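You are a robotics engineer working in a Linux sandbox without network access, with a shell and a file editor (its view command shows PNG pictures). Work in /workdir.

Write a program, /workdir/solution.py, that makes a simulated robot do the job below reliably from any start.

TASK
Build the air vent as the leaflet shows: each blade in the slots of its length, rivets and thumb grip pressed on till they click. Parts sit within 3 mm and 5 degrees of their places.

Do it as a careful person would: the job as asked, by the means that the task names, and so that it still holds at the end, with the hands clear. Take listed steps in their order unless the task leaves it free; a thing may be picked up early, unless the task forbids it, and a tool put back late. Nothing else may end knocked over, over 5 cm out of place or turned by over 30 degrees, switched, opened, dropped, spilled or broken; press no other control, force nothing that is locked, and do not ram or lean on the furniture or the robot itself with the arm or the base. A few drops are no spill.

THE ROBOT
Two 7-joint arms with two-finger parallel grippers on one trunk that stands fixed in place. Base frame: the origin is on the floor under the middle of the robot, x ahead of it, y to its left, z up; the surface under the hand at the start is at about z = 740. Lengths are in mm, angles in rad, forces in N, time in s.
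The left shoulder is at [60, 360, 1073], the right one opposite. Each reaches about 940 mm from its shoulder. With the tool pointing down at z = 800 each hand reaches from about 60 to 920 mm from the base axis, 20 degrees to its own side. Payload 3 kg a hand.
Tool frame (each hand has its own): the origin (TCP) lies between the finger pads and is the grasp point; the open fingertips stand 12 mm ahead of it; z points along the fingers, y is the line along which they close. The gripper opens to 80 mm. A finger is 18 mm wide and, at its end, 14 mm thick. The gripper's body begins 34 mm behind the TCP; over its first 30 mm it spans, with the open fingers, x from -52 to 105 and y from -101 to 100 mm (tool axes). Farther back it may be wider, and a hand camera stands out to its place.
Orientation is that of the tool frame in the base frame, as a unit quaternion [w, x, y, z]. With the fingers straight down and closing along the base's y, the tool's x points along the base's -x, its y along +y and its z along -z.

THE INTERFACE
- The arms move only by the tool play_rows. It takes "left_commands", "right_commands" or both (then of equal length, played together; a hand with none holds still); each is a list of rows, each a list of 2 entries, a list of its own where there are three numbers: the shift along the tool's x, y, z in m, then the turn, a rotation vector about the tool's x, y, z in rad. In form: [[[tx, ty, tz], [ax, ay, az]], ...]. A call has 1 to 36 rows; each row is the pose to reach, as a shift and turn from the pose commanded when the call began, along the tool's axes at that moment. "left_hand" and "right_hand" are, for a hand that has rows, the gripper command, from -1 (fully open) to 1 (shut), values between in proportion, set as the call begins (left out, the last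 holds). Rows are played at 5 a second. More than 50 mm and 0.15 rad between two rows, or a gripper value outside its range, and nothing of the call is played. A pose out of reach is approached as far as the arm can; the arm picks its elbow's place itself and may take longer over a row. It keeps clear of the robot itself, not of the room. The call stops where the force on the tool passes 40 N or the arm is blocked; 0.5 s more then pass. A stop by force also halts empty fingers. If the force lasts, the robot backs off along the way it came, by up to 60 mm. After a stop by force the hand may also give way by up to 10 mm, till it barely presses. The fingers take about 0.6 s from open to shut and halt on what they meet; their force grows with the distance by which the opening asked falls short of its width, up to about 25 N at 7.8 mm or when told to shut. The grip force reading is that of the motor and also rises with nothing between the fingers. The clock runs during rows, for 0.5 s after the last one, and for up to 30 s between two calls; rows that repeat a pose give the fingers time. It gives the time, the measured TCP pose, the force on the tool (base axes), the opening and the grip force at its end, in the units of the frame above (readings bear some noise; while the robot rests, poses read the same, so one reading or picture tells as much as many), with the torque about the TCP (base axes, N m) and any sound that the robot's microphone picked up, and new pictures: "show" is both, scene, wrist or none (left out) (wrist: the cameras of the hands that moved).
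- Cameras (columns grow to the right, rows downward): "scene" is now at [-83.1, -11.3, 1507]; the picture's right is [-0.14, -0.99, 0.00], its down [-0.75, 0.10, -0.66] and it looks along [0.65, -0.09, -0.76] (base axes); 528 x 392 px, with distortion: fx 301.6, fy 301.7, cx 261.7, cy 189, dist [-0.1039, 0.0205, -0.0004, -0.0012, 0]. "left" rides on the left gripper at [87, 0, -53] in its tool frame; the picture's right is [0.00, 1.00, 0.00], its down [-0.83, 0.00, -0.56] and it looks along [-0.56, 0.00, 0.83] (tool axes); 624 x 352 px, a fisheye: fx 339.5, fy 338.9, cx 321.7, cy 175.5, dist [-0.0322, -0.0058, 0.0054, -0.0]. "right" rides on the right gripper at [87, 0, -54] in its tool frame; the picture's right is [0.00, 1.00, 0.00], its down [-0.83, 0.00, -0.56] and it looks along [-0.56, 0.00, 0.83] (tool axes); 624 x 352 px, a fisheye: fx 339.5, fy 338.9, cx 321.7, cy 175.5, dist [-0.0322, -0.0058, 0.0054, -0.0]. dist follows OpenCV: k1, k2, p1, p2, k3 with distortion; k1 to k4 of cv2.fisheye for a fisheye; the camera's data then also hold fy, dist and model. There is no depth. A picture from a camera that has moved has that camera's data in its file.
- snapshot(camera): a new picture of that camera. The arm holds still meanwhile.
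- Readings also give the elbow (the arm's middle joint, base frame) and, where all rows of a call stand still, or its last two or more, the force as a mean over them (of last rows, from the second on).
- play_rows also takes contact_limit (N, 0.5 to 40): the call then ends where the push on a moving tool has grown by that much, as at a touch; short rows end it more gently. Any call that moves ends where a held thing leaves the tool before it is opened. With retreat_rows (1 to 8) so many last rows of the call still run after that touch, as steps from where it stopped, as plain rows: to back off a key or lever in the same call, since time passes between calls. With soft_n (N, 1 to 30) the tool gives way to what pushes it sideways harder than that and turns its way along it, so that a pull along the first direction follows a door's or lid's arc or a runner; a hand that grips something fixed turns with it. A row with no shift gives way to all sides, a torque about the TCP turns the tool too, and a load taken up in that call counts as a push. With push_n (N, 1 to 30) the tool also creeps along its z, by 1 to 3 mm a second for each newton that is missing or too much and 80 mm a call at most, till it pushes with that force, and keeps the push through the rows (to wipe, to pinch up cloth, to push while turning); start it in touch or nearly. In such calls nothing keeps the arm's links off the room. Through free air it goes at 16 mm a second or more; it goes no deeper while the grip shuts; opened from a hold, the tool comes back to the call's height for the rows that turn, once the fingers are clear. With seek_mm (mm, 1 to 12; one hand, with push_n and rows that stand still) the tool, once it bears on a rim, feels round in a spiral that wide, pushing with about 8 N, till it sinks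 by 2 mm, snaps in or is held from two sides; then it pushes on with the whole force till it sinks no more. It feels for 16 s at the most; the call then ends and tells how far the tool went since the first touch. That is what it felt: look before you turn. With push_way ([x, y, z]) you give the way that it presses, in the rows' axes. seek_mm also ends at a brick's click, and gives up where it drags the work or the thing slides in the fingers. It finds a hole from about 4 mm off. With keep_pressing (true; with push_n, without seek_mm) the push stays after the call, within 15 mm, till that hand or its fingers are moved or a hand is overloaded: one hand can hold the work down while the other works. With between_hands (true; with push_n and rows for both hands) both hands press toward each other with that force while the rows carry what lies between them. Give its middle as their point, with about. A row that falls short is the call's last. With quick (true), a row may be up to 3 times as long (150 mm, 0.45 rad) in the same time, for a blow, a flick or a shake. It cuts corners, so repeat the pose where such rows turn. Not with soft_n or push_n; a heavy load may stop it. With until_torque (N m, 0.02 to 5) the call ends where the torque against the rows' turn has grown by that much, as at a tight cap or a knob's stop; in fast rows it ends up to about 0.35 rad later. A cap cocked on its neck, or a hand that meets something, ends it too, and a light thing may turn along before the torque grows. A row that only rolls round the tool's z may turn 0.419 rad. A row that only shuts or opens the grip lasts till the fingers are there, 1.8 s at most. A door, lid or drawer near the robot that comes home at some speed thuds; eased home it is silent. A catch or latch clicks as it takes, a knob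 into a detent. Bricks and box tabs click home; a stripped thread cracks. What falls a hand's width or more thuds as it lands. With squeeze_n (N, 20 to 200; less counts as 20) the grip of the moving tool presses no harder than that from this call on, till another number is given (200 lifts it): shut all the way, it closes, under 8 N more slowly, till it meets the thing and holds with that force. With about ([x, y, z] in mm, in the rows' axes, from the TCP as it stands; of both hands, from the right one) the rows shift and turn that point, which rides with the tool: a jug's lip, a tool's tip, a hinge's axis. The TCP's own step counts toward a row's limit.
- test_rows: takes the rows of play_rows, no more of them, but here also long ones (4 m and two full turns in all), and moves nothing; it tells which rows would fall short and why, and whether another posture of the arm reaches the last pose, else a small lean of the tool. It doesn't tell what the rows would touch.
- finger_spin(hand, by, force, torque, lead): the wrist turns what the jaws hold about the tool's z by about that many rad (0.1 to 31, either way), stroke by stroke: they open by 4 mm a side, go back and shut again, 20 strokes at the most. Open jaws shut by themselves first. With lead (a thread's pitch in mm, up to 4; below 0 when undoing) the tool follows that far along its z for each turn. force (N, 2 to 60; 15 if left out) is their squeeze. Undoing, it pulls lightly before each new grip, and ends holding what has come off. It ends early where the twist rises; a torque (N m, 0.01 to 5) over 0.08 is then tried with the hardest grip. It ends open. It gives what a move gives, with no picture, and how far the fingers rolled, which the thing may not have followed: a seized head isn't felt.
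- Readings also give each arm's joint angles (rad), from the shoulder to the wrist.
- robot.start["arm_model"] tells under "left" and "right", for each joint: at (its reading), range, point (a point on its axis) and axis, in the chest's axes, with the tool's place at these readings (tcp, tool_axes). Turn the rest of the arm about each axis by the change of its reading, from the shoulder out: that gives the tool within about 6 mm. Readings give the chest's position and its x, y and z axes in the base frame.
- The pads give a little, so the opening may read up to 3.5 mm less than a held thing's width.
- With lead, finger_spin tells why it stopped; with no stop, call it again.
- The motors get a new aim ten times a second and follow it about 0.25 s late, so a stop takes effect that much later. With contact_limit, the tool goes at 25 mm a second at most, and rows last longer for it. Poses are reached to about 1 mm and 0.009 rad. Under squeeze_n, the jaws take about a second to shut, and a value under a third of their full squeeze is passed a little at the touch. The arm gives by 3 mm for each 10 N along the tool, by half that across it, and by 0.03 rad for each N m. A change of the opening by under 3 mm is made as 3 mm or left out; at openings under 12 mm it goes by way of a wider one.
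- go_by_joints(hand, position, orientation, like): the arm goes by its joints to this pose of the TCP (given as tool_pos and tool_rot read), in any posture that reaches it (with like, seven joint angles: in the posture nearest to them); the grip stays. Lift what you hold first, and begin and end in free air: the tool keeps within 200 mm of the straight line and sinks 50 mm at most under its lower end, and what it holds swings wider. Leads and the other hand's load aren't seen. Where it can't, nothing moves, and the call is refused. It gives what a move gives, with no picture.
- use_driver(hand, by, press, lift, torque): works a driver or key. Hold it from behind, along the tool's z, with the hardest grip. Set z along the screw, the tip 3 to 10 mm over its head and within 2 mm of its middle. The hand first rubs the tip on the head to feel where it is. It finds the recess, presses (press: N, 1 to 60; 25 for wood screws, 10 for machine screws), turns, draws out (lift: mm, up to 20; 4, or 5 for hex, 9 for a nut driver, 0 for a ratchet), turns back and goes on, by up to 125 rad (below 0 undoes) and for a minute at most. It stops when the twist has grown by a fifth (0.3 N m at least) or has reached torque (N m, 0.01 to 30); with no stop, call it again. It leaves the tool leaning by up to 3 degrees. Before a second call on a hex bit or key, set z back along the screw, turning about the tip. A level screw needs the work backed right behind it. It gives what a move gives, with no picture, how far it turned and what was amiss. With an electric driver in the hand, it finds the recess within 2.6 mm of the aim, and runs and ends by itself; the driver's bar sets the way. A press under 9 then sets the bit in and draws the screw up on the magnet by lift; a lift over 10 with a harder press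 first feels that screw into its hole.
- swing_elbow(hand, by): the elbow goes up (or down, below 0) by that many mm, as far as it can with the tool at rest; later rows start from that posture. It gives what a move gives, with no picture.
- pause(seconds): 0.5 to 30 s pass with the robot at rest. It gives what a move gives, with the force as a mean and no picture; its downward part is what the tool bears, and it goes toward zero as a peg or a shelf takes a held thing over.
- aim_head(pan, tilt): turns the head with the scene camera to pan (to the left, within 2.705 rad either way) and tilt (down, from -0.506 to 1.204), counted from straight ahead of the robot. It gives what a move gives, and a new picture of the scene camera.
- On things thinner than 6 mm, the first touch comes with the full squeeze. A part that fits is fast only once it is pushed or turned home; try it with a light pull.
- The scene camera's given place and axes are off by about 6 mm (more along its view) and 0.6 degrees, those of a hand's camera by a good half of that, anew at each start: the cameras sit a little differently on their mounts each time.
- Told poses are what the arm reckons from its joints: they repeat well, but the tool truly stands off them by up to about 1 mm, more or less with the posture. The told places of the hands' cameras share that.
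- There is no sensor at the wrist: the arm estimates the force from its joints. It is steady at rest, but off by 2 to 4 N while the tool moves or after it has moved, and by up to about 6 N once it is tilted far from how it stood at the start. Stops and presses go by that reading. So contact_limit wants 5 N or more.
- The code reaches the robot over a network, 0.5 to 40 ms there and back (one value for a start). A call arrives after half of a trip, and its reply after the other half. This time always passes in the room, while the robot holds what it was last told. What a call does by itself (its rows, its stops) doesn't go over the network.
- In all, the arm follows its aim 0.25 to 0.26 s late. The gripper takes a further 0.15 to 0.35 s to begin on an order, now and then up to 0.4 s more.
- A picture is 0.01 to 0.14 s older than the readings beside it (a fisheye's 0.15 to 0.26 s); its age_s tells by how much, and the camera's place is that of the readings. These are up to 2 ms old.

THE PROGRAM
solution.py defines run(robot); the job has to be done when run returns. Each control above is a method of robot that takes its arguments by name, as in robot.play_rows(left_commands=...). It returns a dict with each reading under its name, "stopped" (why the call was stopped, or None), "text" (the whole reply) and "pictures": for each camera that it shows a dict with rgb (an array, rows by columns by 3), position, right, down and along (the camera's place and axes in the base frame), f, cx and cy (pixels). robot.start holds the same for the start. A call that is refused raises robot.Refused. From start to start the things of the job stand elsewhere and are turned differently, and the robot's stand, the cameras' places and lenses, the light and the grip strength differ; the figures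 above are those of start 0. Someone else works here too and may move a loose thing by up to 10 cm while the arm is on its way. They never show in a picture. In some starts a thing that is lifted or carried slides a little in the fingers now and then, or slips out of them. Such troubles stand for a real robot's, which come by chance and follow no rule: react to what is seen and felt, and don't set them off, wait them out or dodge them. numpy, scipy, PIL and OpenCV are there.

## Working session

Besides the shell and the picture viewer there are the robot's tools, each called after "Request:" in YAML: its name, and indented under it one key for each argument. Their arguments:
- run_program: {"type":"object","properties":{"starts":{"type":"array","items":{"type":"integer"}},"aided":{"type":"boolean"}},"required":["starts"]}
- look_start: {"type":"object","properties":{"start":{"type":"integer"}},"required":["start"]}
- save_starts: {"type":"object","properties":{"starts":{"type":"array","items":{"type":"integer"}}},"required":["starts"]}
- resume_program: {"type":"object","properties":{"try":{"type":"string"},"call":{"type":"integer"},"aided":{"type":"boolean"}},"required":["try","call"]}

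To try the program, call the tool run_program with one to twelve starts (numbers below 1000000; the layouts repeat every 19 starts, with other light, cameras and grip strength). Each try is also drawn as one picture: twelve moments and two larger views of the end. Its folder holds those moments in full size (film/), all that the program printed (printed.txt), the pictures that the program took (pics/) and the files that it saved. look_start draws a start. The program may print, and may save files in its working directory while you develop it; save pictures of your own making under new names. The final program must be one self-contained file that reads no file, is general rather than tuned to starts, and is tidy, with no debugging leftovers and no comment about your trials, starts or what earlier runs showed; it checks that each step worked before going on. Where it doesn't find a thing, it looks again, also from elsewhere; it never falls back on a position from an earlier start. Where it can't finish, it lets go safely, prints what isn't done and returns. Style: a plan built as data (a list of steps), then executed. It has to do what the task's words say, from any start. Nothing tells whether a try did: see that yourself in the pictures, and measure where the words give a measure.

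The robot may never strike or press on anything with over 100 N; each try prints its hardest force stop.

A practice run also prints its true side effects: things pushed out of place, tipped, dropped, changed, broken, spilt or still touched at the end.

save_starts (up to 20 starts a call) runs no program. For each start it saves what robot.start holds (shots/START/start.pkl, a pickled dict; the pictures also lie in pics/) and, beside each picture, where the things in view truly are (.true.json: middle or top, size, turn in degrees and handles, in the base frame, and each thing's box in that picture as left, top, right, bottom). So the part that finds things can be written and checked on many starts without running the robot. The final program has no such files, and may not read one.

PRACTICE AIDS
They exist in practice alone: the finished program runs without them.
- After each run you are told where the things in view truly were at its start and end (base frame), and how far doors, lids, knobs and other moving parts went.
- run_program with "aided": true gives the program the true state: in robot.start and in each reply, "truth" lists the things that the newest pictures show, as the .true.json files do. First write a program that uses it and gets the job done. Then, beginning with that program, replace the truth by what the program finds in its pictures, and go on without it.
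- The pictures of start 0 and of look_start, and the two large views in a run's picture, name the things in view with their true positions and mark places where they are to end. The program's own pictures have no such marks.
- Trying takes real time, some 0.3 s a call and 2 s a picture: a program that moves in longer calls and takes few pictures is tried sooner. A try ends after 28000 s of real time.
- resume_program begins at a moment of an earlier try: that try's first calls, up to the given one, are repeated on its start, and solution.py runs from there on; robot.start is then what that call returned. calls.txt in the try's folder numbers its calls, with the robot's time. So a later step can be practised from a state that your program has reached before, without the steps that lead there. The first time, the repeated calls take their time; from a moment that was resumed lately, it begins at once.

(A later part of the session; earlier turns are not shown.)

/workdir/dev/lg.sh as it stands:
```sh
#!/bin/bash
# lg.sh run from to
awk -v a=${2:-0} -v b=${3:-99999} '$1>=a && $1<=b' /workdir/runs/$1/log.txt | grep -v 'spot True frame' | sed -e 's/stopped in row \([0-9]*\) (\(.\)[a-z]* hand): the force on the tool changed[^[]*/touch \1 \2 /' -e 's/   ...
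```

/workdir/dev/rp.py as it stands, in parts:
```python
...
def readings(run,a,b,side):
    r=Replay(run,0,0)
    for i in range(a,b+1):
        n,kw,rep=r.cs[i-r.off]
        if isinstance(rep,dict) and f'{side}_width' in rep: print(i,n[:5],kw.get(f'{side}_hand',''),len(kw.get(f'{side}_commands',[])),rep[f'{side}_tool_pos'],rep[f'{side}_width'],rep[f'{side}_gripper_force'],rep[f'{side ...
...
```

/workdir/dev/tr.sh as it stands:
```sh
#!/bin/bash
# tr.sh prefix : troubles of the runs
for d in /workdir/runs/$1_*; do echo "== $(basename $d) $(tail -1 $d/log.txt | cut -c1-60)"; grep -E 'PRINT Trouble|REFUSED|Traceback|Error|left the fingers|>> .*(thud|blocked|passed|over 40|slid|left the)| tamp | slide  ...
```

Request:
run_program:
  starts: [32,33,34,35,36,37,38,39,40,47,49,50]

```text
start 32: the program ran to its end; ended at 1286 s after 708 calls; force stops 0; side effects: none; picture: runs/021_start32/film.png
truly, at the start (base frame, mm): vent frame middle [551.0, -83.0, 750.0], turned 176.0 degrees; black vent blade middle [467.0, 173.0, 758.0], turned -123.0 degrees; black vent blade middle [402.0, 215.0, 758.0], turned -123.0 degrees; black vent blade middle [511.0, 144.0, 758.0], turned -123.0 degrees; silver vent blade middle [445.0, 187.0, 760.0], turned -123.0 degrees; black vent blade middle [380.0, 229.0, 758.0], turned -123.0 degrees; black vent blade middle [489.0, 158.0, 758.0], turned -123.0 degrees; black vent blade middle [424.0, 201.0, 758.0], turned -123.0 degrees; keeper rail middle [660.0, -247.0, 744.0], turned -108.0 degrees; keeper rail middle [406.0, -322.0, 744.0], turned 124.0 degrees; push rivet middle [467.0, -239.0, 746.0], turned -74.0 degrees; push rivet middle [630.0, -488.0, 746.0], turned -86.0 degrees; push rivet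 middle [723.0, -330.0, 746.0], turned 19.0 degrees; push rivet middle [713.0, -123.0, 746.0], turned 134.0 degrees; red thumb grip middle [565.0, -475.0, 746.0], turned 55.0 degrees; rivet stand middle [620.0, -370.0, 750.0], turned -90.0 degrees
truly, at the end (base frame, mm): vent frame middle [551.0, -87.0, 750.0], turned 176.0 degrees; black vent blade middle [555.0, -27.0, 752.0], turned -4.0 degrees; black vent blade middle [554.0, -47.0, 752.0], turned -4.0 degrees; black vent blade middle [552.0, -67.0, 752.0], turned -4.0 degrees; silver vent blade middle [551.0, -87.0, 754.0], turned -4.0 degrees; black vent blade middle [550.0, -107.0, 752.0], turned -4.0 degrees; black vent blade middle [548.0, -127.0, 752.0], turned 176.0 degrees; black vent blade middle [547.0, -147.0, 752.0], turned 176.0 degrees; keeper rail middle [632.0, -93.0, 759.0], turned 7.0 degrees; keeper rail middle [470.0, -82.0, 759.0], turned 165.0 degrees; push rivet middle [641.0, -168.0, 761.0], turned -90.0 degrees; push rivet middle [490.0, -9.0, 761.0], turned -98.0 degrees; push rivet middle [450.0, -154.0, 761.0], turned 87.0 degrees; push rivet middle [622.0, -18.0, 761.0], turned -17.0 degrees; red thumb grip middle [551.0, -87.0, 763.0], turned -4.0 degrees

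start 33: the program ran to its end; ended at 1368 s after 753 calls; force stops 0; side effects: none; picture: runs/021_start33/film.png
truly, at the start (base frame, mm): vent frame middle [638.0, -21.0, 750.0], turned 6.0 degrees; black vent blade middle [722.0, 251.0, 758.0], turned -55.0 degrees; black vent blade middle [658.0, 207.0, 758.0], turned -55.0 degrees; black vent blade middle [765.0, 280.0, 758.0], turned -55.0 degrees; silver vent blade middle [701.0, 236.0, 760.0], turned -55.0 degrees; black vent blade middle [637.0, 192.0, 758.0], turned -55.0 degrees; black vent blade middle [744.0, 266.0, 758.0], turned -55.0 degrees; black vent blade middle [680.0, 221.0, 758.0], turned -55.0 degrees; keeper rail middle [616.0, -163.0, 744.0], turned -94.0 degrees; keeper rail middle [841.0, -389.0, 744.0], turned 77.0 degrees; push rivet middle [621.0, -254.0, 746.0], turned 94.0 degrees; push rivet middle [528.0, -274.0, 746.0], turned -120.0 degrees; push rivet middle [627.0, -382.0, 746.0], turned 46.0 degrees; push rivet middle [694.0, -267.0, 746.0], turned 32.0 degrees; red thumb grip middle [739.0, -172.0, 746.0], turned -83.0 degrees; rivet stand middle [720.0, -320.0, 750.0], turned -90.0 degrees
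truly, at the end (base frame, mm): vent frame middle [635.0, -13.0, 750.0], turned 5.0 degrees; black vent blade middle [640.0, -73.0, 752.0], turned -176.0 degrees; black vent blade middle [638.0, -53.0, 752.0], turned -175.0 degrees; black vent blade middle [636.0, -33.0, 752.0], turned -175.0 degrees; silver vent blade middle [635.0, -13.0, 754.0], turned -175.0 degrees; black vent blade middle [634.0, 7.0, 752.0], turned 5.0 degrees; black vent blade middle [632.0, 27.0, 752.0], turned 5.0 degrees; black vent blade middle [630.0, 47.0, 752.0], turned 5.0 degrees; keeper rail middle [554.0, -20.0, 759.0], turned 16.0 degrees; keeper rail middle [716.0, -7.0, 759.0], turned 173.0 degrees; push rivet middle [534.0, 53.0, 761.0], turned -84.0 degrees; push rivet middle [725.0, 68.0, 761.0], turned 23.0 degrees; push rivet middle [707.0, -82.0, 761.0], turned -89.0 degrees; push rivet middle [575.0, -92.0, 761.0], turned -82.0 degrees; red thumb grip middle [635.0, -13.0, 763.0], turned -175.0 degrees

start 34: the program ran to its end; ended at 1142 s after 638 calls; force stops 0; side effects: none; picture: runs/021_start34/film.png
truly, at the start (base frame, mm): vent frame middle [497.0, 52.0, 750.0], turned 162.0 degrees; black vent blade middle [582.0, 285.0, 758.0], turned -89.0 degrees; black vent blade middle [504.0, 284.0, 758.0], turned -89.0 degrees; black vent blade middle [634.0, 286.0, 758.0], turned -89.0 degrees; silver vent blade middle [556.0, 285.0, 760.0], turned -89.0 degrees; black vent blade middle [478.0, 283.0, 758.0], turned -89.0 degrees; black vent blade middle [608.0, 286.0, 758.0], turned -89.0 degrees; black vent blade middle [530.0, 284.0, 758.0], turned -89.0 degrees; keeper rail middle [374.0, -107.0, 744.0], turned 88.0 degrees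; keeper rail middle [700.0, 22.0, 744.0], turned 33.0 degrees; push rivet middle [659.0, -202.0, 746.0], turned -1.0 degrees; push rivet middle [653.0, -336.0, 746.0], turned -143.0 degrees; push rivet middle [588.0, -204.0, 746.0], turned 145.0 degrees; push rivet middle [583.0, -130.0, 746.0], turned 125.0 degrees; red thumb grip middle [516.0, -130.0, 746.0], turned 7.0 degrees; blade rack middle [556.0, 285.0, 748.0], turned -89.0 degrees
truly, at the end (base frame, mm): vent frame middle [495.0, 48.0, 750.0], turned 163.0 degrees; black vent blade middle [514.0, 105.0, 752.0], turned -17.0 degrees; black vent blade middle [508.0, 86.0, 752.0], turned -17.0 degrees; black vent blade middle [501.0, 67.0, 752.0], turned -17.0 degrees; silver vent blade middle [495.0, 48.0, 754.0], turned -17.0 degrees; black vent blade middle [489.0, 29.0, 752.0], turned -17.0 degrees; black vent blade middle [484.0, 10.0, 752.0], turned -17.0 degrees; black vent blade middle [477.0, -9.0, 752.0], turned -17.0 degrees; keeper rail middle [573.0, 23.0, 759.0], turned 174.0 degrees; keeper rail middle [418.0, 72.0, 759.0], turned -29.0 degrees; push rivet middle [382.0, 6.0, 761.0], turned -105.0 degrees; push rivet middle [454.0, 138.0, 761.0], turned -82.0 degrees; push rivet middle [581.0, 99.0, 761.0], turned -74.0 degrees; push rivet middle [565.0, -51.0, 761.0], turned 78.0 degrees; red thumb grip middle [402.0, -151.0, 746.0], turned 89.0 degrees
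Not done: put in the thumb grip

start 35: the program ran to its end; ended at 986 s after 532 calls; force stops 0; side effects: none; picture: runs/021_start35/film.png
truly, at the start (base frame, mm): vent frame middle [595.0, -29.0, 750.0], turned 77.0 degrees; black vent blade middle [533.0, 255.0, 758.0], turned -61.0 degrees; black vent blade middle [465.0, 217.0, 758.0], turned -61.0 degrees; black vent blade middle [578.0, 280.0, 758.0], turned -61.0 degrees; silver vent blade middle [510.0, 242.0, 760.0], turned -61.0 degrees; black vent blade middle [442.0, 204.0, 758.0], turned -61.0 degrees; black vent blade middle [556.0, 267.0, 758.0], turned -61.0 degrees; black vent blade middle [487.0, 229.0, 758.0], turned -61.0 degrees; keeper rail middle [551.0, -191.0, 744.0], turned -85.0 degrees; keeper rail middle [522.0, -458.0, 744.0], turned 177.0 degrees; push rivet middle [443.0, 35.0, 746.0], turned -76.0 degrees; push rivet middle [471.0, -285.0, 746.0], turned -174.0 degrees; push rivet middle [864.0, -197.0, 746.0], turned -91.0 degrees; push rivet middle [772.0, -367.0, 746.0], turned -146.0 degrees; red thumb grip middle [350.0, -193.0, 746.0], turned 175.0 degrees; rivet stand middle [620.0, -320.0, 750.0], turned -90.0 degrees
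truly, at the end (base frame, mm): vent frame middle [590.0, -27.0, 750.0], turned 79.0 degrees; black vent blade middle [648.0, -39.0, 752.0], turned -101.0 degrees; black vent blade middle [629.0, -36.0, 752.0], turned -101.0 degrees; black vent blade middle [609.0, -31.0, 752.0], turned -101.0 degrees; silver vent blade middle [590.0, -27.0, 754.0], turned -101.0 degrees; black vent blade middle [570.0, -24.0, 752.0], turned -101.0 degrees; black vent blade middle [550.0, -19.0, 752.0], turned -101.0 degrees; black vent blade middle [531.0, -16.0, 752.0], turned -101.0 degrees; keeper rail middle [574.0, -107.0, 759.0], turned -90.0 degrees; keeper rail middle [605.0, 52.0, 759.0], turned -112.0 degrees; push rivet middle [499.0, -107.0, 761.0], turned -97.0 degrees; push rivet middle [650.0, -107.0, 761.0], turned -128.0 degrees; push rivet middle [772.0, -367.0, 746.0], turned -146.0 degrees; red thumb grip middle [350.0, -193.0, 746.0], turned 175.0 degrees
Not done: put in the rivet at the wide end of the second keeper rail; put in the rivet at

start 36: the program ran to its end; ended at 1277 s after 709 calls; force stops 1, the hardest at 40 N; side effects: none; picture: runs/021_start36/film.png
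truly, at the start (base frame, mm): vent frame middle [556.0, -95.0, 750.0], turned 90.0 degrees; black vent blade middle [500.0, 171.0, 758.0], turned -83.0 degrees; black vent blade middle [423.0, 162.0, 758.0], turned -83.0 degrees; black vent blade middle [552.0, 177.0, 758.0], turned -83.0 degrees; silver vent blade middle [474.0, 168.0, 760.0], turned -83.0 degrees; black vent blade middle [397.0, 159.0, 758.0], turned -83.0 degrees; black vent blade middle [526.0, 174.0, 758.0], turned -83.0 degrees; black vent blade middle [448.0, 165.0, 758.0], turned -83.0 degrees; keeper rail middle [422.0, -40.0, 744.0], turned 2.0 degrees; keeper rail middle [580.0, -250.0, 744.0], turned -90.0 degrees; push rivet middle [446.0, -263.0, 746.0], turned -160.0 degrees; push rivet middle [701.0, -256.0, 746.0], turned 179.0 degrees; push rivet middle [700.0, -44.0, 746.0], turned 164.0 degrees; push rivet middle [761.0, -328.0, 746.0], turned 132.0 degrees; red thumb grip middle [450.0, -323.0, 746.0], turned 4.0 degrees; rivet stand middle [620.0, -320.0, 750.0], turned -90.0 degrees
truly, at the end (base frame, mm): vent frame middle [549.0, -94.0, 750.0], turned 91.0 degrees; black vent blade middle [609.0, -94.0, 752.0], turned -89.0 degrees; black vent blade middle [589.0, -94.0, 752.0], turned -90.0 degrees; black vent blade middle [569.0, -94.0, 752.0], turned -89.0 degrees; silver vent blade middle [549.0, -94.0, 754.0], turned -89.0 degrees; black vent blade middle [529.0, -94.0, 752.0], turned -90.0 degrees; black vent blade middle [509.0, -95.0, 752.0], turned -90.0 degrees; black vent blade middle [489.0, -95.0, 752.0], turned -89.0 degrees; keeper rail middle [550.0, -175.0, 759.0], turned -78.0 degrees; keeper rail middle [548.0, -13.0, 759.0], turned 79.0 degrees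; push rivet middle [623.0, -160.0, 761.0], turned 80.0 degrees; push rivet middle [474.0, 1.0, 761.0], turned -95.0 degrees; push rivet middle [476.0, -191.0, 761.0], turned 69.0 degrees; push rivet middle [622.0, -27.0, 761.0], turned -88.0 degrees; red thumb grip middle [549.0, -94.0, 763.0], turned -89.0 degrees

start 37: the program ran to its end; ended at 1364 s after 765 calls; force stops 0; side effects: none; picture: runs/021_start37/film.png
truly, at the start (base frame, mm): vent frame middle [518.0, 10.0, 750.0], turned 138.0 degrees; black vent blade middle [634.0, 336.0, 758.0], turned -64.0 degrees; black vent blade middle [564.0, 301.0, 758.0], turned -64.0 degrees; black vent blade middle [681.0, 359.0, 758.0], turned -64.0 degrees; silver vent blade middle [611.0, 324.0, 760.0], turned -64.0 degrees; black vent blade middle [541.0, 290.0, 758.0], turned -64.0 degrees; black vent blade middle [658.0, 347.0, 758.0], turned -64.0 degrees; black vent blade middle [588.0, 313.0, 758.0], turned -64.0 degrees; keeper rail middle [794.0, -263.0, 744.0], turned -74.0 degrees; keeper rail middle [313.0, -229.0, 744.0], turned 130.0 degrees; push rivet middle [497.0, -212.0, 746.0], turned 83.0 degrees; push rivet middle [704.0, 40.0, 746.0], turned 52.0 degrees; push rivet middle [695.0, -8.0, 746.0], turned -105.0 degrees; push rivet middle [568.0, -343.0, 746.0], turned 180.0 degrees; red thumb grip middle [479.0, -301.0, 746.0], turned -46.0 degrees; rivet stand middle [620.0, -220.0, 750.0], turned -90.0 degrees
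truly, at the end (base frame, mm): vent frame middle [518.0, 9.0, 750.0], turned 137.0 degrees; black vent blade middle [558.0, 53.0, 752.0], turned -43.0 degrees; black vent blade middle [545.0, 39.0, 752.0], turned -42.0 degrees; black vent blade middle [531.0, 24.0, 752.0], turned -43.0 degrees; silver vent blade middle [518.0, 9.0, 754.0], turned -43.0 degrees; black vent blade middle [504.0, -6.0, 752.0], turned -43.0 degrees; black vent blade middle [491.0, -20.0, 752.0], turned -43.0 degrees; black vent blade middle [477.0, -35.0, 752.0], turned -43.0 degrees; keeper rail middle [458.0, 63.0, 759.0], turned -54.0 degrees; keeper rail middle [577.0, -46.0, 759.0], turned 149.0 degrees; push rivet middle [616.0, 19.0, 761.0], turned 98.0 degrees; push rivet middle [397.0, 19.0, 761.0], turned -93.0 degrees; push rivet middle [538.0, -110.0, 761.0], turned 77.0 degrees; push rivet middle [519.0, 108.0, 761.0], turned -85.0 degrees; red thumb grip middle [518.0, 9.0, 763.0], turned -43.0 degrees

start 38: the program ran to its end; ended at 1223 s after 688 calls; force stops 0; side effects: none; picture: runs/021_start38/film.png
truly, at the start (base frame, mm): vent frame middle [598.0, -62.0, 750.0], turned -80.0 degrees; black vent blade middle [530.0, 190.0, 758.0], turned -112.0 degrees; black vent blade middle [458.0, 219.0, 758.0], turned -112.0 degrees; black vent blade middle [578.0, 170.0, 758.0], turned -112.0 degrees; silver vent blade middle [506.0, 200.0, 760.0], turned -112.0 degrees; black vent blade middle [434.0, 229.0, 758.0], turned -112.0 degrees; black vent blade middle [554.0, 180.0, 758.0], turned -112.0 degrees; black vent blade middle [482.0, 209.0, 758.0], turned -112.0 degrees; keeper rail middle [324.0, -350.0, 744.0], turned 171.0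 degrees; keeper rail middle [578.0, -278.0, 744.0], turned 127.0 degrees; push rivet middle [781.0, -373.0, 746.0], turned 31.0 degrees; push rivet middle [506.0, -379.0, 746.0], turned 79.0 degrees; push rivet middle [722.0, -283.0, 746.0], turned -70.0 degrees; push rivet middle [427.0, -264.0, 746.0], turned -108.0 degrees; red thumb grip middle [407.0, -90.0, 746.0], turned 100.0 degrees; blade rack middle [506.0, 200.0, 748.0], turned -112.0 degrees
truly, at the end (base frame, mm): vent frame middle [606.0, -58.0, 750.0], turned -81.0 degrees; black vent blade middle [547.0, -67.0, 752.0], turned -81.0 degrees; black vent blade middle [566.0, -64.0, 752.0], turned -81.0 degrees; black vent blade middle [586.0, -61.0, 752.0], turned -81.0 degrees; silver vent blade middle [606.0, -58.0, 754.0], turned -81.0 degrees; black vent blade middle [626.0, -54.0, 752.0], turned -81.0 degrees; black vent blade middle [645.0, -51.0, 752.0], turned -81.0 degrees; black vent blade middle [665.0, -47.0, 752.0], turned -81.0 degrees; keeper rail middle [619.0, -138.0, 759.0], turned 88.0 degrees; keeper rail middle [593.0, 22.0, 759.0], turned 111.0 degrees; push rivet middle [543.0, -135.0, 761.0], turned -71.0 degrees; push rivet middle [694.0, -140.0, 761.0], turned -27.0 degrees; push rivet middle [522.0, -4.0, 761.0], turned -69.0 degrees; push rivet middle [663.0, 49.0, 761.0], turned -78.0 degrees; red thumb grip middle [353.0, 0.0, 746.0], turned 90.0 degrees
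Not done: put in the thumb grip

start 39: the program ran to its end; ended at 1310 s after 731 calls; force stops 0; side effects: none; picture: runs/021_start39/film.png
truly, at the start (base frame, mm): vent frame middle [494.0, 15.0, 750.0], turned -1.0 degrees; black vent blade middle [570.0, 246.0, 758.0], turned -102.0 degrees; black vent blade middle [494.0, 263.0, 758.0], turned -102.0 degrees; black vent blade middle [621.0, 235.0, 758.0], turned -102.0 degrees; silver vent blade middle [545.0, 252.0, 760.0], turned -102.0 degrees; black vent blade middle [469.0, 268.0, 758.0], turned -102.0 degrees; black vent blade middle [596.0, 240.0, 758.0], turned -102.0 degrees; black vent blade middle [519.0, 257.0, 758.0], turned -102.0 degrees; keeper rail middle [572.0, -134.0, 744.0], turned -113.0 degrees; keeper rail middle [537.0, -249.0, 744.0], turned -104.0 degrees; push rivet middle [468.0, -376.0, 746.0], turned -122.0 degrees; push rivet middle [699.0, 17.0, 746.0], turned -139.0 degrees; push rivet middle [689.0, -147.0, 746.0], turned 100.0 degrees; push rivet middle [431.0, -164.0, 746.0], turned -22.0 degrees; red thumb grip middle [680.0, -216.0, 746.0], turned -60.0 degrees; blade rack middle [545.0, 252.0, 748.0], turned -102.0 degrees
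truly, at the end (base frame, mm): vent frame middle [497.0, 26.0, 750.0], turned -1.0 degrees; black vent blade middle [495.0, -34.0, 752.0], turned 179.0 degrees; black vent blade middle [496.0, -14.0, 752.0], turned 179.0 degrees; black vent blade middle [496.0, 6.0, 752.0], turned 179.0 degrees; silver vent blade middle [497.0, 26.0, 754.0], turned 179.0 degrees; black vent blade middle [496.0, 46.0, 752.0], turned 179.0 degrees; black vent blade middle [497.0, 66.0, 752.0], turned 179.0 degrees; black vent blade middle [497.0, 86.0, 752.0], turned 179.0 degrees; keeper rail middle [416.0, 27.0, 759.0], turned -169.0 degrees; keeper rail middle [578.0, 25.0, 759.0], turned -12.0 degrees; push rivet middle [562.0, -49.0, 761.0], turned -89.0 degrees; push rivet middle [429.0, -47.0, 761.0], turned -115.0 degrees; push rivet middle [593.0, 99.0, 761.0], turned 57.0 degrees; push rivet middle [402.0, 102.0, 761.0], turned -88.0 degrees; red thumb grip middle [497.0, 26.0, 763.0], turned 179.0 degrees

start 40: the program ran to its end; ended at 1310 s after 732 calls; force stops 0; side effects: none; picture: runs/021_start40/film.png
truly, at the start (base frame, mm): vent frame middle [690.0, -69.0, 750.0], turned -90.0 degrees; black vent blade middle [656.0, 216.0, 758.0], turned -89.0 degrees; black vent blade middle [578.0, 214.0, 758.0], turned -89.0 degrees; black vent blade middle [708.0, 217.0, 758.0], turned -89.0 degrees; silver vent blade middle [630.0, 215.0, 760.0], turned -89.0 degrees; black vent blade middle [552.0, 214.0, 758.0], turned -89.0 degrees; black vent blade middle [682.0, 217.0, 758.0], turned -89.0 degrees; black vent blade middle [604.0, 215.0, 758.0], turned -89.0 degrees; keeper rail middle [562.0, -283.0, 744.0], turned -176.0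 degrees; keeper rail middle [629.0, -477.0, 744.0], turned 132.0 degrees; push rivet middle [695.0, -233.0, 746.0], turned 98.0 degrees; push rivet middle [934.0, -408.0, 746.0], turned 74.0 degrees; push rivet middle [392.0, -261.0, 746.0], turned 39.0 degrees; push rivet middle [559.0, -73.0, 746.0], turned 66.0 degrees; red thumb grip middle [693.0, -289.0, 746.0], turned 40.0 degrees; rivet stand middle [720.0, -370.0, 750.0], turned -90.0 degrees
truly, at the end (base frame, mm): vent frame middle [699.0, -71.0, 750.0], turned -100.0 degrees; black vent blade middle [640.0, -60.0, 752.0], turned -100.0 degrees; black vent blade middle [660.0, -64.0, 752.0], turned -100.0 degrees; black vent blade middle [680.0, -68.0, 752.0], turned -100.0 degrees; silver vent blade middle [699.0, -71.0, 754.0], turned -100.0 degrees; black vent blade middle [719.0, -74.0, 752.0], turned -100.0 degrees; black vent blade middle [739.0, -78.0, 752.0], turned -100.0 degrees; black vent blade middle [759.0, -82.0, 752.0], turned -100.0 degrees; keeper rail middle [714.0, 9.0, 759.0], turned 91.0 degrees; keeper rail middle [685.0, -150.0, 759.0], turned -112.0 degrees; push rivet middle [638.0, 7.0, 761.0], turned -83.0 degrees; push rivet middle [756.0, -178.0, 760.0], turned 120.0 degrees; push rivet middle [789.0, 10.0, 761.0], turned 8.0 degrees; red thumb grip middle [699.0, -71.0, 763.0], turned 80.0 degrees

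start 47: the program ran to its end; ended at 1238 s after 684 calls; force stops 0; side effects: none; picture: runs/021_start47/film.png
truly, at the start (base frame, mm): vent frame middle [570.0, -4.0, 750.0], turned 152.0 degrees; black vent blade middle [623.0, 241.0, 758.0], turned -110.0 degrees; black vent blade middle [550.0, 268.0, 758.0], turned -110.0 degrees; black vent blade middle [672.0, 223.0, 758.0], turned -110.0 degrees; silver vent blade middle [599.0, 250.0, 760.0], turned -110.0 degrees; black vent blade middle [526.0, 277.0, 758.0], turned -110.0 degrees; black vent blade middle [648.0, 232.0, 758.0], turned -110.0 degrees; black vent blade middle [574.0, 259.0, 758.0], turned -110.0 degrees; keeper rail middle [717.0, -202.0, 744.0], turned -64.0 degrees; keeper rail middle [439.0, -221.0, 744.0], turned 44.0 degrees; push rivet middle [697.0, -278.0, 746.0], turned 47.0 degrees; push rivet middle [688.0, -399.0, 746.0], turned 19.0 degrees; push rivet middle [851.0, -242.0, 746.0], turned 103.0 degrees; push rivet middle [743.0, -55.0, 746.0], turned 50.0 degrees; red thumb grip middle [917.0, -227.0, 746.0], turned 45.0 degrees; rivet stand middle [720.0, -320.0, 750.0], turned -90.0 degrees
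truly, at the end (base frame, mm): vent frame middle [567.0, -12.0, 750.0], turned 152.0 degrees; black vent blade middle [595.0, 42.0, 752.0], turned -28.0 degrees; black vent blade middle [586.0, 24.0, 752.0], turned -28.0 degrees; black vent blade middle [577.0, 6.0, 752.0], turned -27.0 degrees; silver vent blade middle [567.0, -12.0, 754.0], turned -28.0 degrees; black vent blade middle [558.0, -29.0, 752.0], turned -28.0 degrees; black vent blade middle [549.0, -47.0, 752.0], turned -28.0 degrees; black vent blade middle [540.0, -65.0, 752.0], turned -28.0 degrees; keeper rail middle [496.0, 26.0, 759.0], turned -39.0 degrees; keeper rail middle [639.0, -49.0, 759.0], turned -16.0 degrees; push rivet middle [660.0, 23.0, 761.0], turned -77.0 degrees; push rivet middle [543.0, 84.0, 761.0], turned -87.0 degrees; push rivet middle [448.0, -33.0, 761.0], turned 37.0 degrees; push rivet middle [618.0, -122.0, 761.0], turned -78.0 degrees; red thumb grip middle [917.0, -227.0, 746.0], turned 45.0 degrees
Not done: put in the thumb grip

start 49: the program ran to its end; ended at 1132 s after 640 calls; force stops 0; side effects: none; picture: runs/021_start49/film.png
truly, at the start (base frame, mm): vent frame middle [520.0, 33.0, 750.0], turned 174.0 degrees; black vent blade middle [512.0, 267.0, 758.0], turned -91.0 degrees; black vent blade middle [434.0, 269.0, 758.0], turned -91.0 degrees; black vent blade middle [564.0, 266.0, 758.0], turned -91.0 degrees; silver vent blade middle [486.0, 268.0, 760.0], turned -91.0 degrees; black vent blade middle [408.0, 270.0, 758.0], turned -91.0 degrees; black vent blade middle [538.0, 267.0, 758.0], turned -91.0 degrees; black vent blade middle [460.0, 269.0, 758.0], turned -91.0 degrees; keeper rail middle [391.0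, -276.0, 744.0], turned 14.0 degrees; keeper rail middle [646.0, -169.0, 744.0], turned -95.0 degrees; push rivet middle [482.0, -387.0, 746.0], turned 5.0 degrees; push rivet middle [706.0, 30.0, 746.0], turned -122.0 degrees; push rivet middle [742.0, -309.0, 746.0], turned 45.0 degrees; push rivet middle [659.0, -353.0, 746.0], turned 131.0 degrees; red thumb grip middle [700.0, -25.0, 746.0], turned -171.0 degrees; rivet stand middle [545.0, -360.0, 750.0], turned -89.0 degrees
truly, at the end (base frame, mm): vent frame middle [521.0, 33.0, 750.0], turned 174.0 degrees; black vent blade middle [527.0, 93.0, 752.0], turned -6.0 degrees; black vent blade middle [525.0, 73.0, 752.0], turned -6.0 degrees; black vent blade middle [523.0, 53.0, 752.0], turned -6.0 degrees; silver vent blade middle [521.0, 33.0, 754.0], turned -6.0 degrees; black vent blade middle [519.0, 13.0, 752.0], turned -6.0 degrees; black vent blade middle [517.0, -7.0, 752.0], turned 174.0 degrees; black vent blade middle [515.0, -27.0, 752.0], turned -6.0 degrees; keeper rail middle [441.0, 41.0, 759.0], turned -17.0 degrees; keeper rail middle [602.0, 25.0, 759.0], turned 6.0 degrees; push rivet middle [482.0, -387.0, 746.0], turned 5.0 degrees; push rivet middle [609.0, -50.0, 761.0], turned 69.0 degrees; push rivet middle [594.0, 100.0, 761.0], turned -69.0 degrees; push rivet middle [419.0, -31.0, 761.0], turned -95.0 degrees; red thumb grip middle [700.0, -25.0, 746.0], turned -171.0 degrees
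Not done: put in the rivet at the narrow end of the second keeper rail; put in the thumb g

start 50: the program ran to its end; ended at 1321 s after 723 calls; force stops 0; side effects: none; picture: runs/021_start50/film.png
truly, at the start (base frame, mm): vent frame middle [563.0, 69.0, 750.0], turned 4.0 degrees; black vent blade middle [653.0, 310.0, 758.0], turned -106.0 degrees; black vent blade middle [578.0, 331.0, 758.0], turned -106.0 degrees; black vent blade middle [703.0, 295.0, 758.0], turned -106.0 degrees; silver vent blade middle [628.0, 317.0, 760.0], turned -106.0 degrees; black vent blade middle [553.0, 338.0, 758.0], turned -106.0 degrees; black vent blade middle [678.0, 303.0, 758.0], turned -106.0 degrees; black vent blade middle [603.0, 324.0, 758.0], turned -106.0 degrees; keeper rail middle [602.0, -98.0, 744.0], turned -77.0 degrees; keeper rail middle [727.0, -10.0, 744.0], turned -177.0 degrees; push rivet middle [520.0, -266.0, 746.0], turned 113.0 degrees; push rivet middle [555.0, -220.0, 746.0], turned 178.0 degrees; push rivet middle [765.0, -143.0, 746.0], turned -94.0 degrees; push rivet middle [781.0, -385.0, 746.0], turned 154.0 degrees; red thumb grip middle [727.0, -169.0, 746.0], turned 135.0 degrees; blade rack middle [628.0, 317.0, 748.0], turned -106.0 degrees
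truly, at the end (base frame, mm): vent frame middle [564.0, 76.0, 750.0], turned 5.0 degrees; black vent blade middle [569.0, 16.0, 752.0], turned -175.0 degrees; black vent blade middle [568.0, 36.0, 752.0], turned -175.0 degrees; black vent blade middle [566.0, 56.0, 752.0], turned -175.0 degrees; silver vent blade middle [565.0, 76.0, 754.0], turned -175.0 degrees; black vent blade middle [562.0, 95.0, 752.0], turned -175.0 degrees; black vent blade middle [561.0, 115.0, 752.0], turned -175.0 degrees; black vent blade middle [560.0, 135.0, 752.0], turned 5.0 degrees; keeper rail middle [483.0, 69.0, 759.0], turned 16.0 degrees; keeper rail middle [645.0, 82.0, 759.0], turned 173.0 degrees; push rivet middle [654.0, 157.0, 761.0], turned -67.0 degrees; push rivet middle [504.0, -3.0, 761.0], turned -83.0 degrees; push rivet middle [463.0, 142.0, 761.0], turned -51.0 degrees; red thumb grip middle [565.0, 76.0, 763.0], turned -175.0 degrees
```

```bash
cd /workdir && sed -i "s/| tamp | slide /| tamp | slide | drag /" dev/tr.sh; dev/tr.sh 021; python3 dev/st.py 021 2>/dev/null | grep -v 'blade seek'
```

```text
== 021_start32 708  END real 1460 cpu 156 sim 1286.2
658 REFUSED go_by_joints it found no way there; nothing moved
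== 021_start33 753  END real 1524 cpu 179 sim 1368.3
259 tamp black 145 mm blade@(637.4,-56.6,754.2 5.3) black 145 mm blade
284 REFUSED go_by_joints it found no way there; nothing moved
354 the right hand met something unforeseen.
533 the rivet is not where it was.
546 the right hand met something unforeseen.
== 021_start34 638  END real 1264 cpu 153 sim 1141.5
618 the left arm has no clear way.
   x5
== 021_start35 532  END real 1109 cpu 133 sim 985.5
489 there is no way to pick up the rivet.
   x5
== 021_start36 709  END real 1405 cpu 162 sim 1276.8
228 >> play_rows stopped in row 1 (right hand): the force on the tool passed its limit at 40 N (the readings are from af
543 the rivet is not where it was.
576 >> go_by_joints stopped (right hand): the held thing left the tool; the commanded pose is now the measured one [[0.9
576 the right hand was stopped: stopped (right hand): the held thing left the tool; the commanded pose is now the measur
578 PRINT The rivet has left the fingers.
== 021_start37 765  END real 1526 cpu 174 sim 1363.6
386 the fingers did not close on the rivet.
== 021_start38 688  END real 1363 cpu 162 sim 1222.8
573 the rivet is not where it was.
588 the right hand met something unforeseen.
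669 the left arm has no clear way.
   x5
== 021_start39 731  END real 1511 cpu 159 sim 1310.0
552 the right hand met something unforeseen.
664 the right arm has no clear way.
714 tamp thumb grip@(496.6,25.9,764.9 -0.7) thumb grip
== 021_start40 732  END real 1503 cpu 155 sim 1309.9
51 slide frame@(689.9,-68.7,754.0 -90.1) (689.9,-68.7,754.0 -101.5)
486 the rivet is not where it was.
551 tamp rivet@(751.8,-178.1,768.7 -22.3) rivet at the wide end of the second keeper rail
568 tamp rivet@(753.6,-177.4,768.3 -22.0) rivet at the wide end of the second keeper rail
== 021_start47 684  END real 1365 cpu 190 sim 1237.6
634 there is no way to pick up the thumb grip.
   x5
== 021_start49 640  END real 1235 cpu 142 sim 1132.3
92 REFUSED go_by_joints it found no way there; nothing moved
496 the rivet is not where it was.
605 there is no way to pick up the rivet.
   x5
== 021_start50 723  END real 1463 cpu 167 sim 1321.3
317 drag right cost 0.1 w0 (749.6,-9.2,754.4 -176.8) tilt 0.00 keeper rail@(727.1,-10.4,744.5 93.2)
```

```bash
cd /workdir && python3 dev/st.py 021 2>&1 | tail -3; echo; dev/lg.sh 021_start40 515 590 150 | grep -v 'PRINT\|recover'; echo; dev/lg.sh 021_start33 240 275 150;  dev/lg.sh 021_start33 340 362 150; dev/lg.sh 021_start33 515 556 150| grep -v 'PRINT\|recover'
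```

```text
    if np.abs(s[:3]).max()>2.5 or abs(s[4])>(120 if k in('rivet','grip') else 30) or v[-3]>v[-2]+0.12: odd.append(f'{name} {k} '+' '.join(w)[:130])
                                                                                     ~^^^^
IndexError: list index out of range

515 gauge_load (460.2,-15.6,809.4 90.0) slip [ 1. 0. 0. 0. -93.9 -0. ] 0.88/92
522 insert right cost 0.1 w13 (751.8,-177.3,778.6 -142.3) tilt 0.00 rivet at the wide end of the second keeper rail
531 gauge_seat left (681.8,-149.2,758.8 -22.2) slip [ -1. -0. -0.4 0.4 -41.4 0. ] 0.83/110
537 gauge_seat left (681.8,-149.0,758.7 -22.3) slip [ -0.9 -0.1 -0.6 0.7 -40.8 0. ] 0.86/107
539 >> play_rows touch 36 r [[1.1, 0.5, 0.7], [0.7, 1.6, 0.6]]
543 press False [ 753. -177.3 776.1] [0.2 0.9 1.2]
543 lower [-2.1 -0.4 1. 0.1 -7.4 0.2] force [0.2 0.9 1.2] width 11.8
544 >> play_rows heard: snap [[0.3, -0.2, 0.3], [0.1, 1.3, -0.9]]
551 settle rivet@(753.6,-176.9,767.1 37.7) rivet at the wide end of the second keeper rail 
551 misfit 0.70 [0.1 0.1 0.7 2.1 0.3 0. ] 0.86/88
551 tamp rivet@(751.8,-178.1,768.7 -22.3) rivet at the wide end of the second keeper rail
555 >> play_rows touch 21 r [[0.5, -0.4, 0.5], [0.0, 0.6, 1.4]]
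559 press False [ 752.9 -177.7 785.4] [0.1 0.4 1.8]
568 misfit 0.64 [ 0.4 0.4 0.3 -1.1 -0.7 0. ] 0.81/92
568 tamp rivet@(753.6,-177.4,768.3 -22.0) rivet at the wide end of the second keeper rail
572 >> play_rows touch 21 r [[2.7, -2.0, -2.0], [0.7, 1.0, 0.5]]
576 press False [ 754.7 -177.4 785.4] [0.2 1. 0.9]
584 misfit 0.60 [ 0.3 0.4 0.4 -1.9 -0.9 0. ] 0.77/92
584 locate rivet@(941.0,-414.0,746.5 0.0)

244 gauge_seat right (634.1,-17.3,753.9 5.2) slip [ 1. -0.1 -0.6 -2.5 0.7 -1.9] 0.63/333
249 gauge_seat right (634.3,-17.4,754.0 5.3) slip [-0.8 -0.1 -0.5 -1.8 0.1 -2.6] 0.72/331
251 >> play_rows touch 33 l [[1.2, -0.5, 0.7], [-2.0, -2.0, -1.1]]
251 lower [-0.1 0.1 -0.2 -0.2 -1.5 -2.5] force [ 1.2 -0.5 0.7] width 2.7
259 settle 145@(637.9,-57.4,752.0 -174.6) black 145 
259 misfit 2.62 [ 0. -0.5 2.2 -59.2 2.2 -1.7] 0.64/481
259 tamp 145@(637.4,-56.6,754.2 5.3) black 145
264 >> play_rows touch 28 r [[-0.3, -0.6, 1.2], [0.4, -2.2, 0.5]]
272 misfit 0.74 [ 0. 0.4 0.5 -2.9 -3. -2.4] 0.80/455
272 PRINT Done: put in the 145.
272 pick left cost 0.2 w4 (722.3,252.5,773.1 124.8) tilt 0.00 137@(722.6,252.1,758.0 124.8)
275 spot True 137@(724.3,252.8,758.0 124.9) 0.73/203
342 settle keeper rail@(553.0,-23.3,760.0 106.1) first keeper rail 
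342 misfit 0.64 [ 0.1 -0.1 0.4 -1. -2.3 2. ] 0.90/421
342 PRINT Done: put in the first keeper rail.
342 locate keeper rail@(841.0,-389.0,744.5 169.2)
348 spot True keeper rail@(841.0,-389.8,744.5 167.2) 0.70/558 0.71/558 0.35/558
348 pick right cost 0.2 w16 (841.0,-389.8,757.1 167.2) tilt 0.00 keeper rail@(841.0,-389.8,744.5 167.2)
351 spot True keeper rail@(839.8,-389.8,744.5 167.1) 0.95/197
354 >> play_rows touch 9 r [[1.3, 1.4, -0.1], [0.5, -2.9, -1.0]]
354 TROUBLE in pick the right hand met something unforeseen
354 PRINT Trouble: the right hand met something unforeseen.
354 recover
357 locate keeper rail@(839.8,-389.8,744.5 167.1)
515 press True [574.3 -92.2 778. ] [-0.2 0.5 1.1]
515 lower [-0.5 0.7 -0.3 -4. 1.8 5.2] force [-0.2 0.5 1.1] width 11.7
523 settle rivet@(574.3,-94.1,767.5 -89.5) rivet at the narrow end of the first keeper rail 
523 misfit 1.58 [ -0.1 -0.1 0.7 -5.3 -79.6 0.2] 0.96/79
523 locate rivet@(531.0,-269.0,746.5 150.0)
530 spot True rivet@(531.4,-268.5,746.5 149.8) 0.95/188 0.95/188 0.48/183
530 pick right cost 4.1 w5.4 (523.7,-281.7,754.1 -120.2) tilt 0.00 rivet@(531.4,-268.5,746.5 149.8)
533 spot False rivet@(531.4,-268.5,746.5 149.8) 0.00/98
533 TROUBLE in pick the rivet is not where it was
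535 locate rivet@(531.4,-268.5,746.5 149.8)
541 spot True rivet@(524.5,-332.0,746.5 153.3) 0.00/184 0.91/157 0.40/178
541 pick right cost 4.1 w5.4 (517.6,-345.6,754.1 -116.7) tilt 0.00 rivet@(524.5,-332.0,746.5 153.3)
544 spot True rivet@(524.8,-332.1,746.5 153.8) 0.96/98
546 >> play_rows touch 5 r [[0.7, 1.1, -0.3], [1.5, -1.2, -0.1]]
546 TROUBLE in pick the right hand met something unforeseen
548 locate rivet@(524.8,-332.1,746.5 153.8)
555 spot True rivet@(524.7,-331.9,746.5 153.9) 0.82/183 0.82/183 0.41/184
555 pick right cost 4.1 w5.4 (517.9,-345.7,754.1 -116.1) tilt 0.00 rivet@(524.7,-331.9,746.5 153.9)
```

```bash
cd /workdir && sed -i 's/ or v\[-3\]>v\[-2\]+0.12//' dev/st.py; python3 dev/st.py 021 2>/dev/null | grep -v 'blade seek'; echo; dev/lg.sh 021_start36 218 236 150; dev/lg.sh 021_start36 560 610 150| grep -v 'PRINT\|recover'; echo;  dev/lg.sh 021_start37 368 400 150| grep -v 'PRINT\|recover'; echo; dev/lg.sh 021_start39 645 730 150| grep -v 'PRINT\|recover'; cat > dev/c22.py <<'E'
from rp import *
readings('021_start36',226,231,'right');readings('021_start37',383,387,'right');readings('021_start37',383,387,'left')
E
python3 dev/c22.py
```

```text
blade 73 misfit [0.89 1.42 2.62] support [0.54 0.59 0.71] gauges [ 0  0 59 11  2] z [-1.6 -0.4  0.8]
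silver 12 misfit [0.82 1.17 1.45] support [0.65 0.67 0.77] gauges [ 0  0 12] z [-0.6 -0.3  1.8]
rail 24 misfit [0.71 0.94 1.18] support [0.65 0.67 0.75] gauges [ 0  0 24] z [-4.4  -2.95 -0.5 ]
rivet 47 misfit [0.84 1.26 1.58] support [0.47 0.62 0.83] gauges [ 0  0 26 14  5] z [-1.1 -0.4  1.3]
grip 8 misfit [1.04 1.54 1.94] support [0.63 0.67 0.85] gauges [0 0 1 4 2] z [-1.  -0.3  2.5]
021_start39 blade 71 gauge_seat right (494.4,14.6,754.4 -1.3) slip [-0.3 0.1 1.8 -3.5 30.8 -2.9] 0.64/404
021_start39 blade 76 gauge_seat right (494.1,14.3,754.4 -1.3) slip [ 0.3 0. 1.8 -2.4 35.3 -1.3] 0.69/406
021_start39 silver seek 173

219 gauge_seat left (550.7,-94.4,753.8 90.3) slip [ 0.1 0.1 0. -4.8 -1.7 -6.7] 0.82/397
225 gauge_seat left (550.7,-94.4,753.8 90.3) slip [ 0.1 -0.2 -0. 2.5 -5.2 -3.5] 0.66/382
227 >> play_rows touch 22 r [[1.3, -1.7, 2.8], [0.2, -1.1, -0.5]]
228 >> play_rows stopped in row 1 (right hand): the force on the tool passed its limit at 40 N (the readings are from after the [[1.5, -1.5, 2.5], [-0
228 lower [-0.1 -0.1 -0.6 2.4 1.8 3.7] force [-0.4 -0.3 0.6] width 2.4
236 settle 145@(590.8,-94.1,752.3 90.1) black 145 
236 misfit 1.38 [-0.1 -1.1 -0.1 17.3 1.4 -1.7] 0.67/448
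236 PRINT Done: put in the 145.
236 pick right cost 0.1 w4 (500.1,170.3,773.1 -83.4) tilt 0.00 137@(500.0,170.8,758.0 96.6)
565 spot True rivet@(787.2,-278.0,746.5 -5.3) 0.84/184 0.84/184 0.41/184
565 pick right cost 9.9 w13 (787.2,-278.0,754.1 -95.3) tilt 0.00 rivet@(787.2,-278.0,746.5 -5.3)
569 spot True rivet@(787.9,-278.6,746.5 -4.9) 0.99/79
574 put_down right cost 4.2 w13 (360.0,-50.0,755.6 -135.0) tilt 0.00
576 >> go_by_joints stopped (right hand): the held thing left the tool; the commanded pose is now the measured one [[0.9, -0.8, 0.6], [0.3, -0.9, 0.4]
576 TROUBLE in put_down the right hand was stopped: stopped (right hand): the held thing left the tool; the commanded pose is now the measured one
578 locate rivet@(749.4,-281.8,746.5 0.0)
587 spot True rivet@(753.2,-292.1,745.0 13.8) 0.10/188 0.73/181
587 pick right cost 3.7 w5.4 (753.2,-292.1,765.4 -121.2) tilt 0.00 rivet@(753.2,-292.1,745.0 13.8)
592 spot True rivet@(753.9,-293.3,745.0 18.0) 0.92/96
597 hand_over right cost 0.0 w5.4 (360.0,-250.0,920.0 180.0) tilt 1.57 left cost 0.0 w13 (0.0,0.0,9.6 -0.0) tilt 0.00
602 gauge_load (359.6,-229.2,919.3 -90.2) slip [-0.5 -0. -0. 0.3 -3.6 0. ] 0.81/51
606 gauge_load (359.9,-229.2,919.4 90.0) slip [-0.5 -0. -0. 0.2 21.5 0. ] 0.84/109

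372 locate rivet@(701.0,33.5,746.5 -45.0)
378 spot True rivet@(699.9,33.9,746.5 -38.0) 0.84/185 0.85/185 0.46/184
378 pick left cost 10.1 w24 (702.6,40.7,753.8 142.0) tilt 0.26 rivet@(699.9,33.9,746.5 -38.0)
381 spot True rivet@(699.6,33.3,746.5 -40.0) 0.86/90
386 TROUBLE in pick the fingers did not close on the rivet
389 locate rivet@(699.6,33.3,746.5 -40.0)
396 spot False rivet@(699.6,33.3,746.5 -40.0) 0.05/187

651 spot True thumb grip@(459.8,-199.4,747.4 179.7) 0.94/324 0.94/324 0.45/298 0.37/520 0.66/406 0.45/298 0.37/520
651 pick left cost 5.3 w26 (459.8,-199.5,757.8 89.7) tilt 0.42 thumb grip@(459.8,-199.4,747.4 179.7)
655 spot True thumb grip@(459.2,-198.3,747.4 180.0) 0.83/210
660 hand_over left cost 0.0 w26 (560.0,-200.0,920.0 115.8) tilt 1.00 right cost 0.0 w13 (0.0,0.0,13.1 180.0) tilt 0.00
664 gauge_load (563.1,-205.6,911.7 -154.3) slip [ -0.2 -0. 0.1 -0. -21.7 0.1] 1.00/54
664 TROUBLE in hand_over the right arm has no clear way
666 hand_over left cost 0.0 w26 (460.0,-200.0,835.0 90.0) tilt 0.98 right cost 0.0 w13 (0.0,0.0,13.1 -0.0) tilt 0.00
671 gauge_load (460.2,-205.4,825.6 -179.7) slip [ 0.9 0. 0.1 -0.2 -28.1 -0.1] 0.89/73
674 gauge_load (461.0,-206.1,826.2 -179.7) slip [ 0.2 0. 0.2 -0.3 -7.1 0.1] 0.92/138
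681 insert right cost 0.1 w13 (496.0,26.2,777.1 -0.8) tilt 0.00 thumb grip
689 gauge_seat left (496.4,25.9,751.6 -0.9) slip [ 0.1 -0. 1.3 -0.3 9.6 -0.2] 0.90/140
695 gauge_seat left (496.1,25.8,751.6 -0.9) slip [-0.2 -0. 0. 0.9 19.9 0.5] 0.71/215
700 gauge_seat left (496.7,26.0,751.3 -1.1) slip [-0.2 0.1 0.1 -1.2 13.5 -0.4] 0.70/122
702 >> play_rows touch 25 r [[-0.1, 0.4, 1.0], [0.7, 3.0, 1.4]]
706 press False [507.2 26.6 780.6] [0.8 1.6 1.4]
706 lower [ 1.7 -0.6 1.1 1.2 1.6 0. ] force [0.8 1.6 1.4] width 11.8
714 settle thumb grip@(497.5,26.7,760.4 178.9) thumb grip 
714 misfit 1.94 [-0.2 0. 1.9 -2.3 -0.7 0.8] 0.97/196
714 tamp thumb grip@(496.6,25.9,764.9 -0.7) thumb grip
719 >> play_rows touch 19 r [[0.1, 1.2, -0.3], [-0.2, -0.2, 0.3]]
721 >> play_rows heard: snap [[0.1, 1.2, -0.2], [-6.7, -3.6, 24.4]]
722 press True [496.7 27.2 783.5] [ 0.5 1.1 -0.3]
730 misfit 0.73 [ 0.4 -0.3 0.5 -5.8 1. 1.3] 0.96/179
226 play_  1 [590.6, -98.1, 783.5] 2.4 37.1 [-0.9, -0.5, -0.1] 375.8
227 play_  33 [590.4, -98.5, 773.4] 2.4 37.2 [0.2, -1.1, -0.5] 380.7
228 play_  1 [590.6, -98.5, 767.4] 2.4 37.5 [-0.4, -0.3, 0.6] 381.9
229 play_ 0.84 1 [590.5, -98.5, 767.3] 6.9 0.1 [0.1, -0.2, 0.4] 383.1
230 play_  1 [590.6, -98.5, 767.4] 6.9 0.1 [0.0, -0.1, 0.4] 383.8
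231 play_  9 [591.3, -98.7, 813.1] 6.9 0.0 [0.0, -1.5, -0.5] 386.1
383 play_  0 [429.7, -359.8, 1219.9] 80.0 0.0 [0.9, -0.6, -0.4] 647.9
384 play_  0 [429.7, -359.7, 1219.9] 80.0 0.0 [0.9, -0.5, -0.4] 652.0
385 play_  0 [429.8, -359.7, 1219.9] 80.0 0.1 [0.9, -0.3, -0.3] 653.1
386 play_  0 [429.8, -359.7, 1219.9] 80.0 0.1 [1.0, -0.6, -0.4] 654.4
387 pause  0 [429.8, -359.7, 1219.9] 80.0 0.0 [0.9, -0.6, -0.4] 655.5
383 play_  11 [702.6, 40.1, 770.2] 34.2 0.2 [0.9, -0.6, -0.1] 647.9
384 play_  18 [703.0, 39.9, 754.1] 34.2 0.0 [-1.6, -0.4, 3.1] 652.0
385 play_ 1.0 1 [703.0, 40.0, 754.1] 0.0 26.3 [-0.9, -1.4, 0.4] 653.1
386 play_ 0.15000000000000002 1 [703.0, 40.0, 754.1] 34.0 0.1 [-0.6, -1.4, 0.2] 654.4
387 pause  0 [703.0, 40.0, 754.1] 34.0 0.1 [-0.3, -1.2, 0.3] 655.5
```

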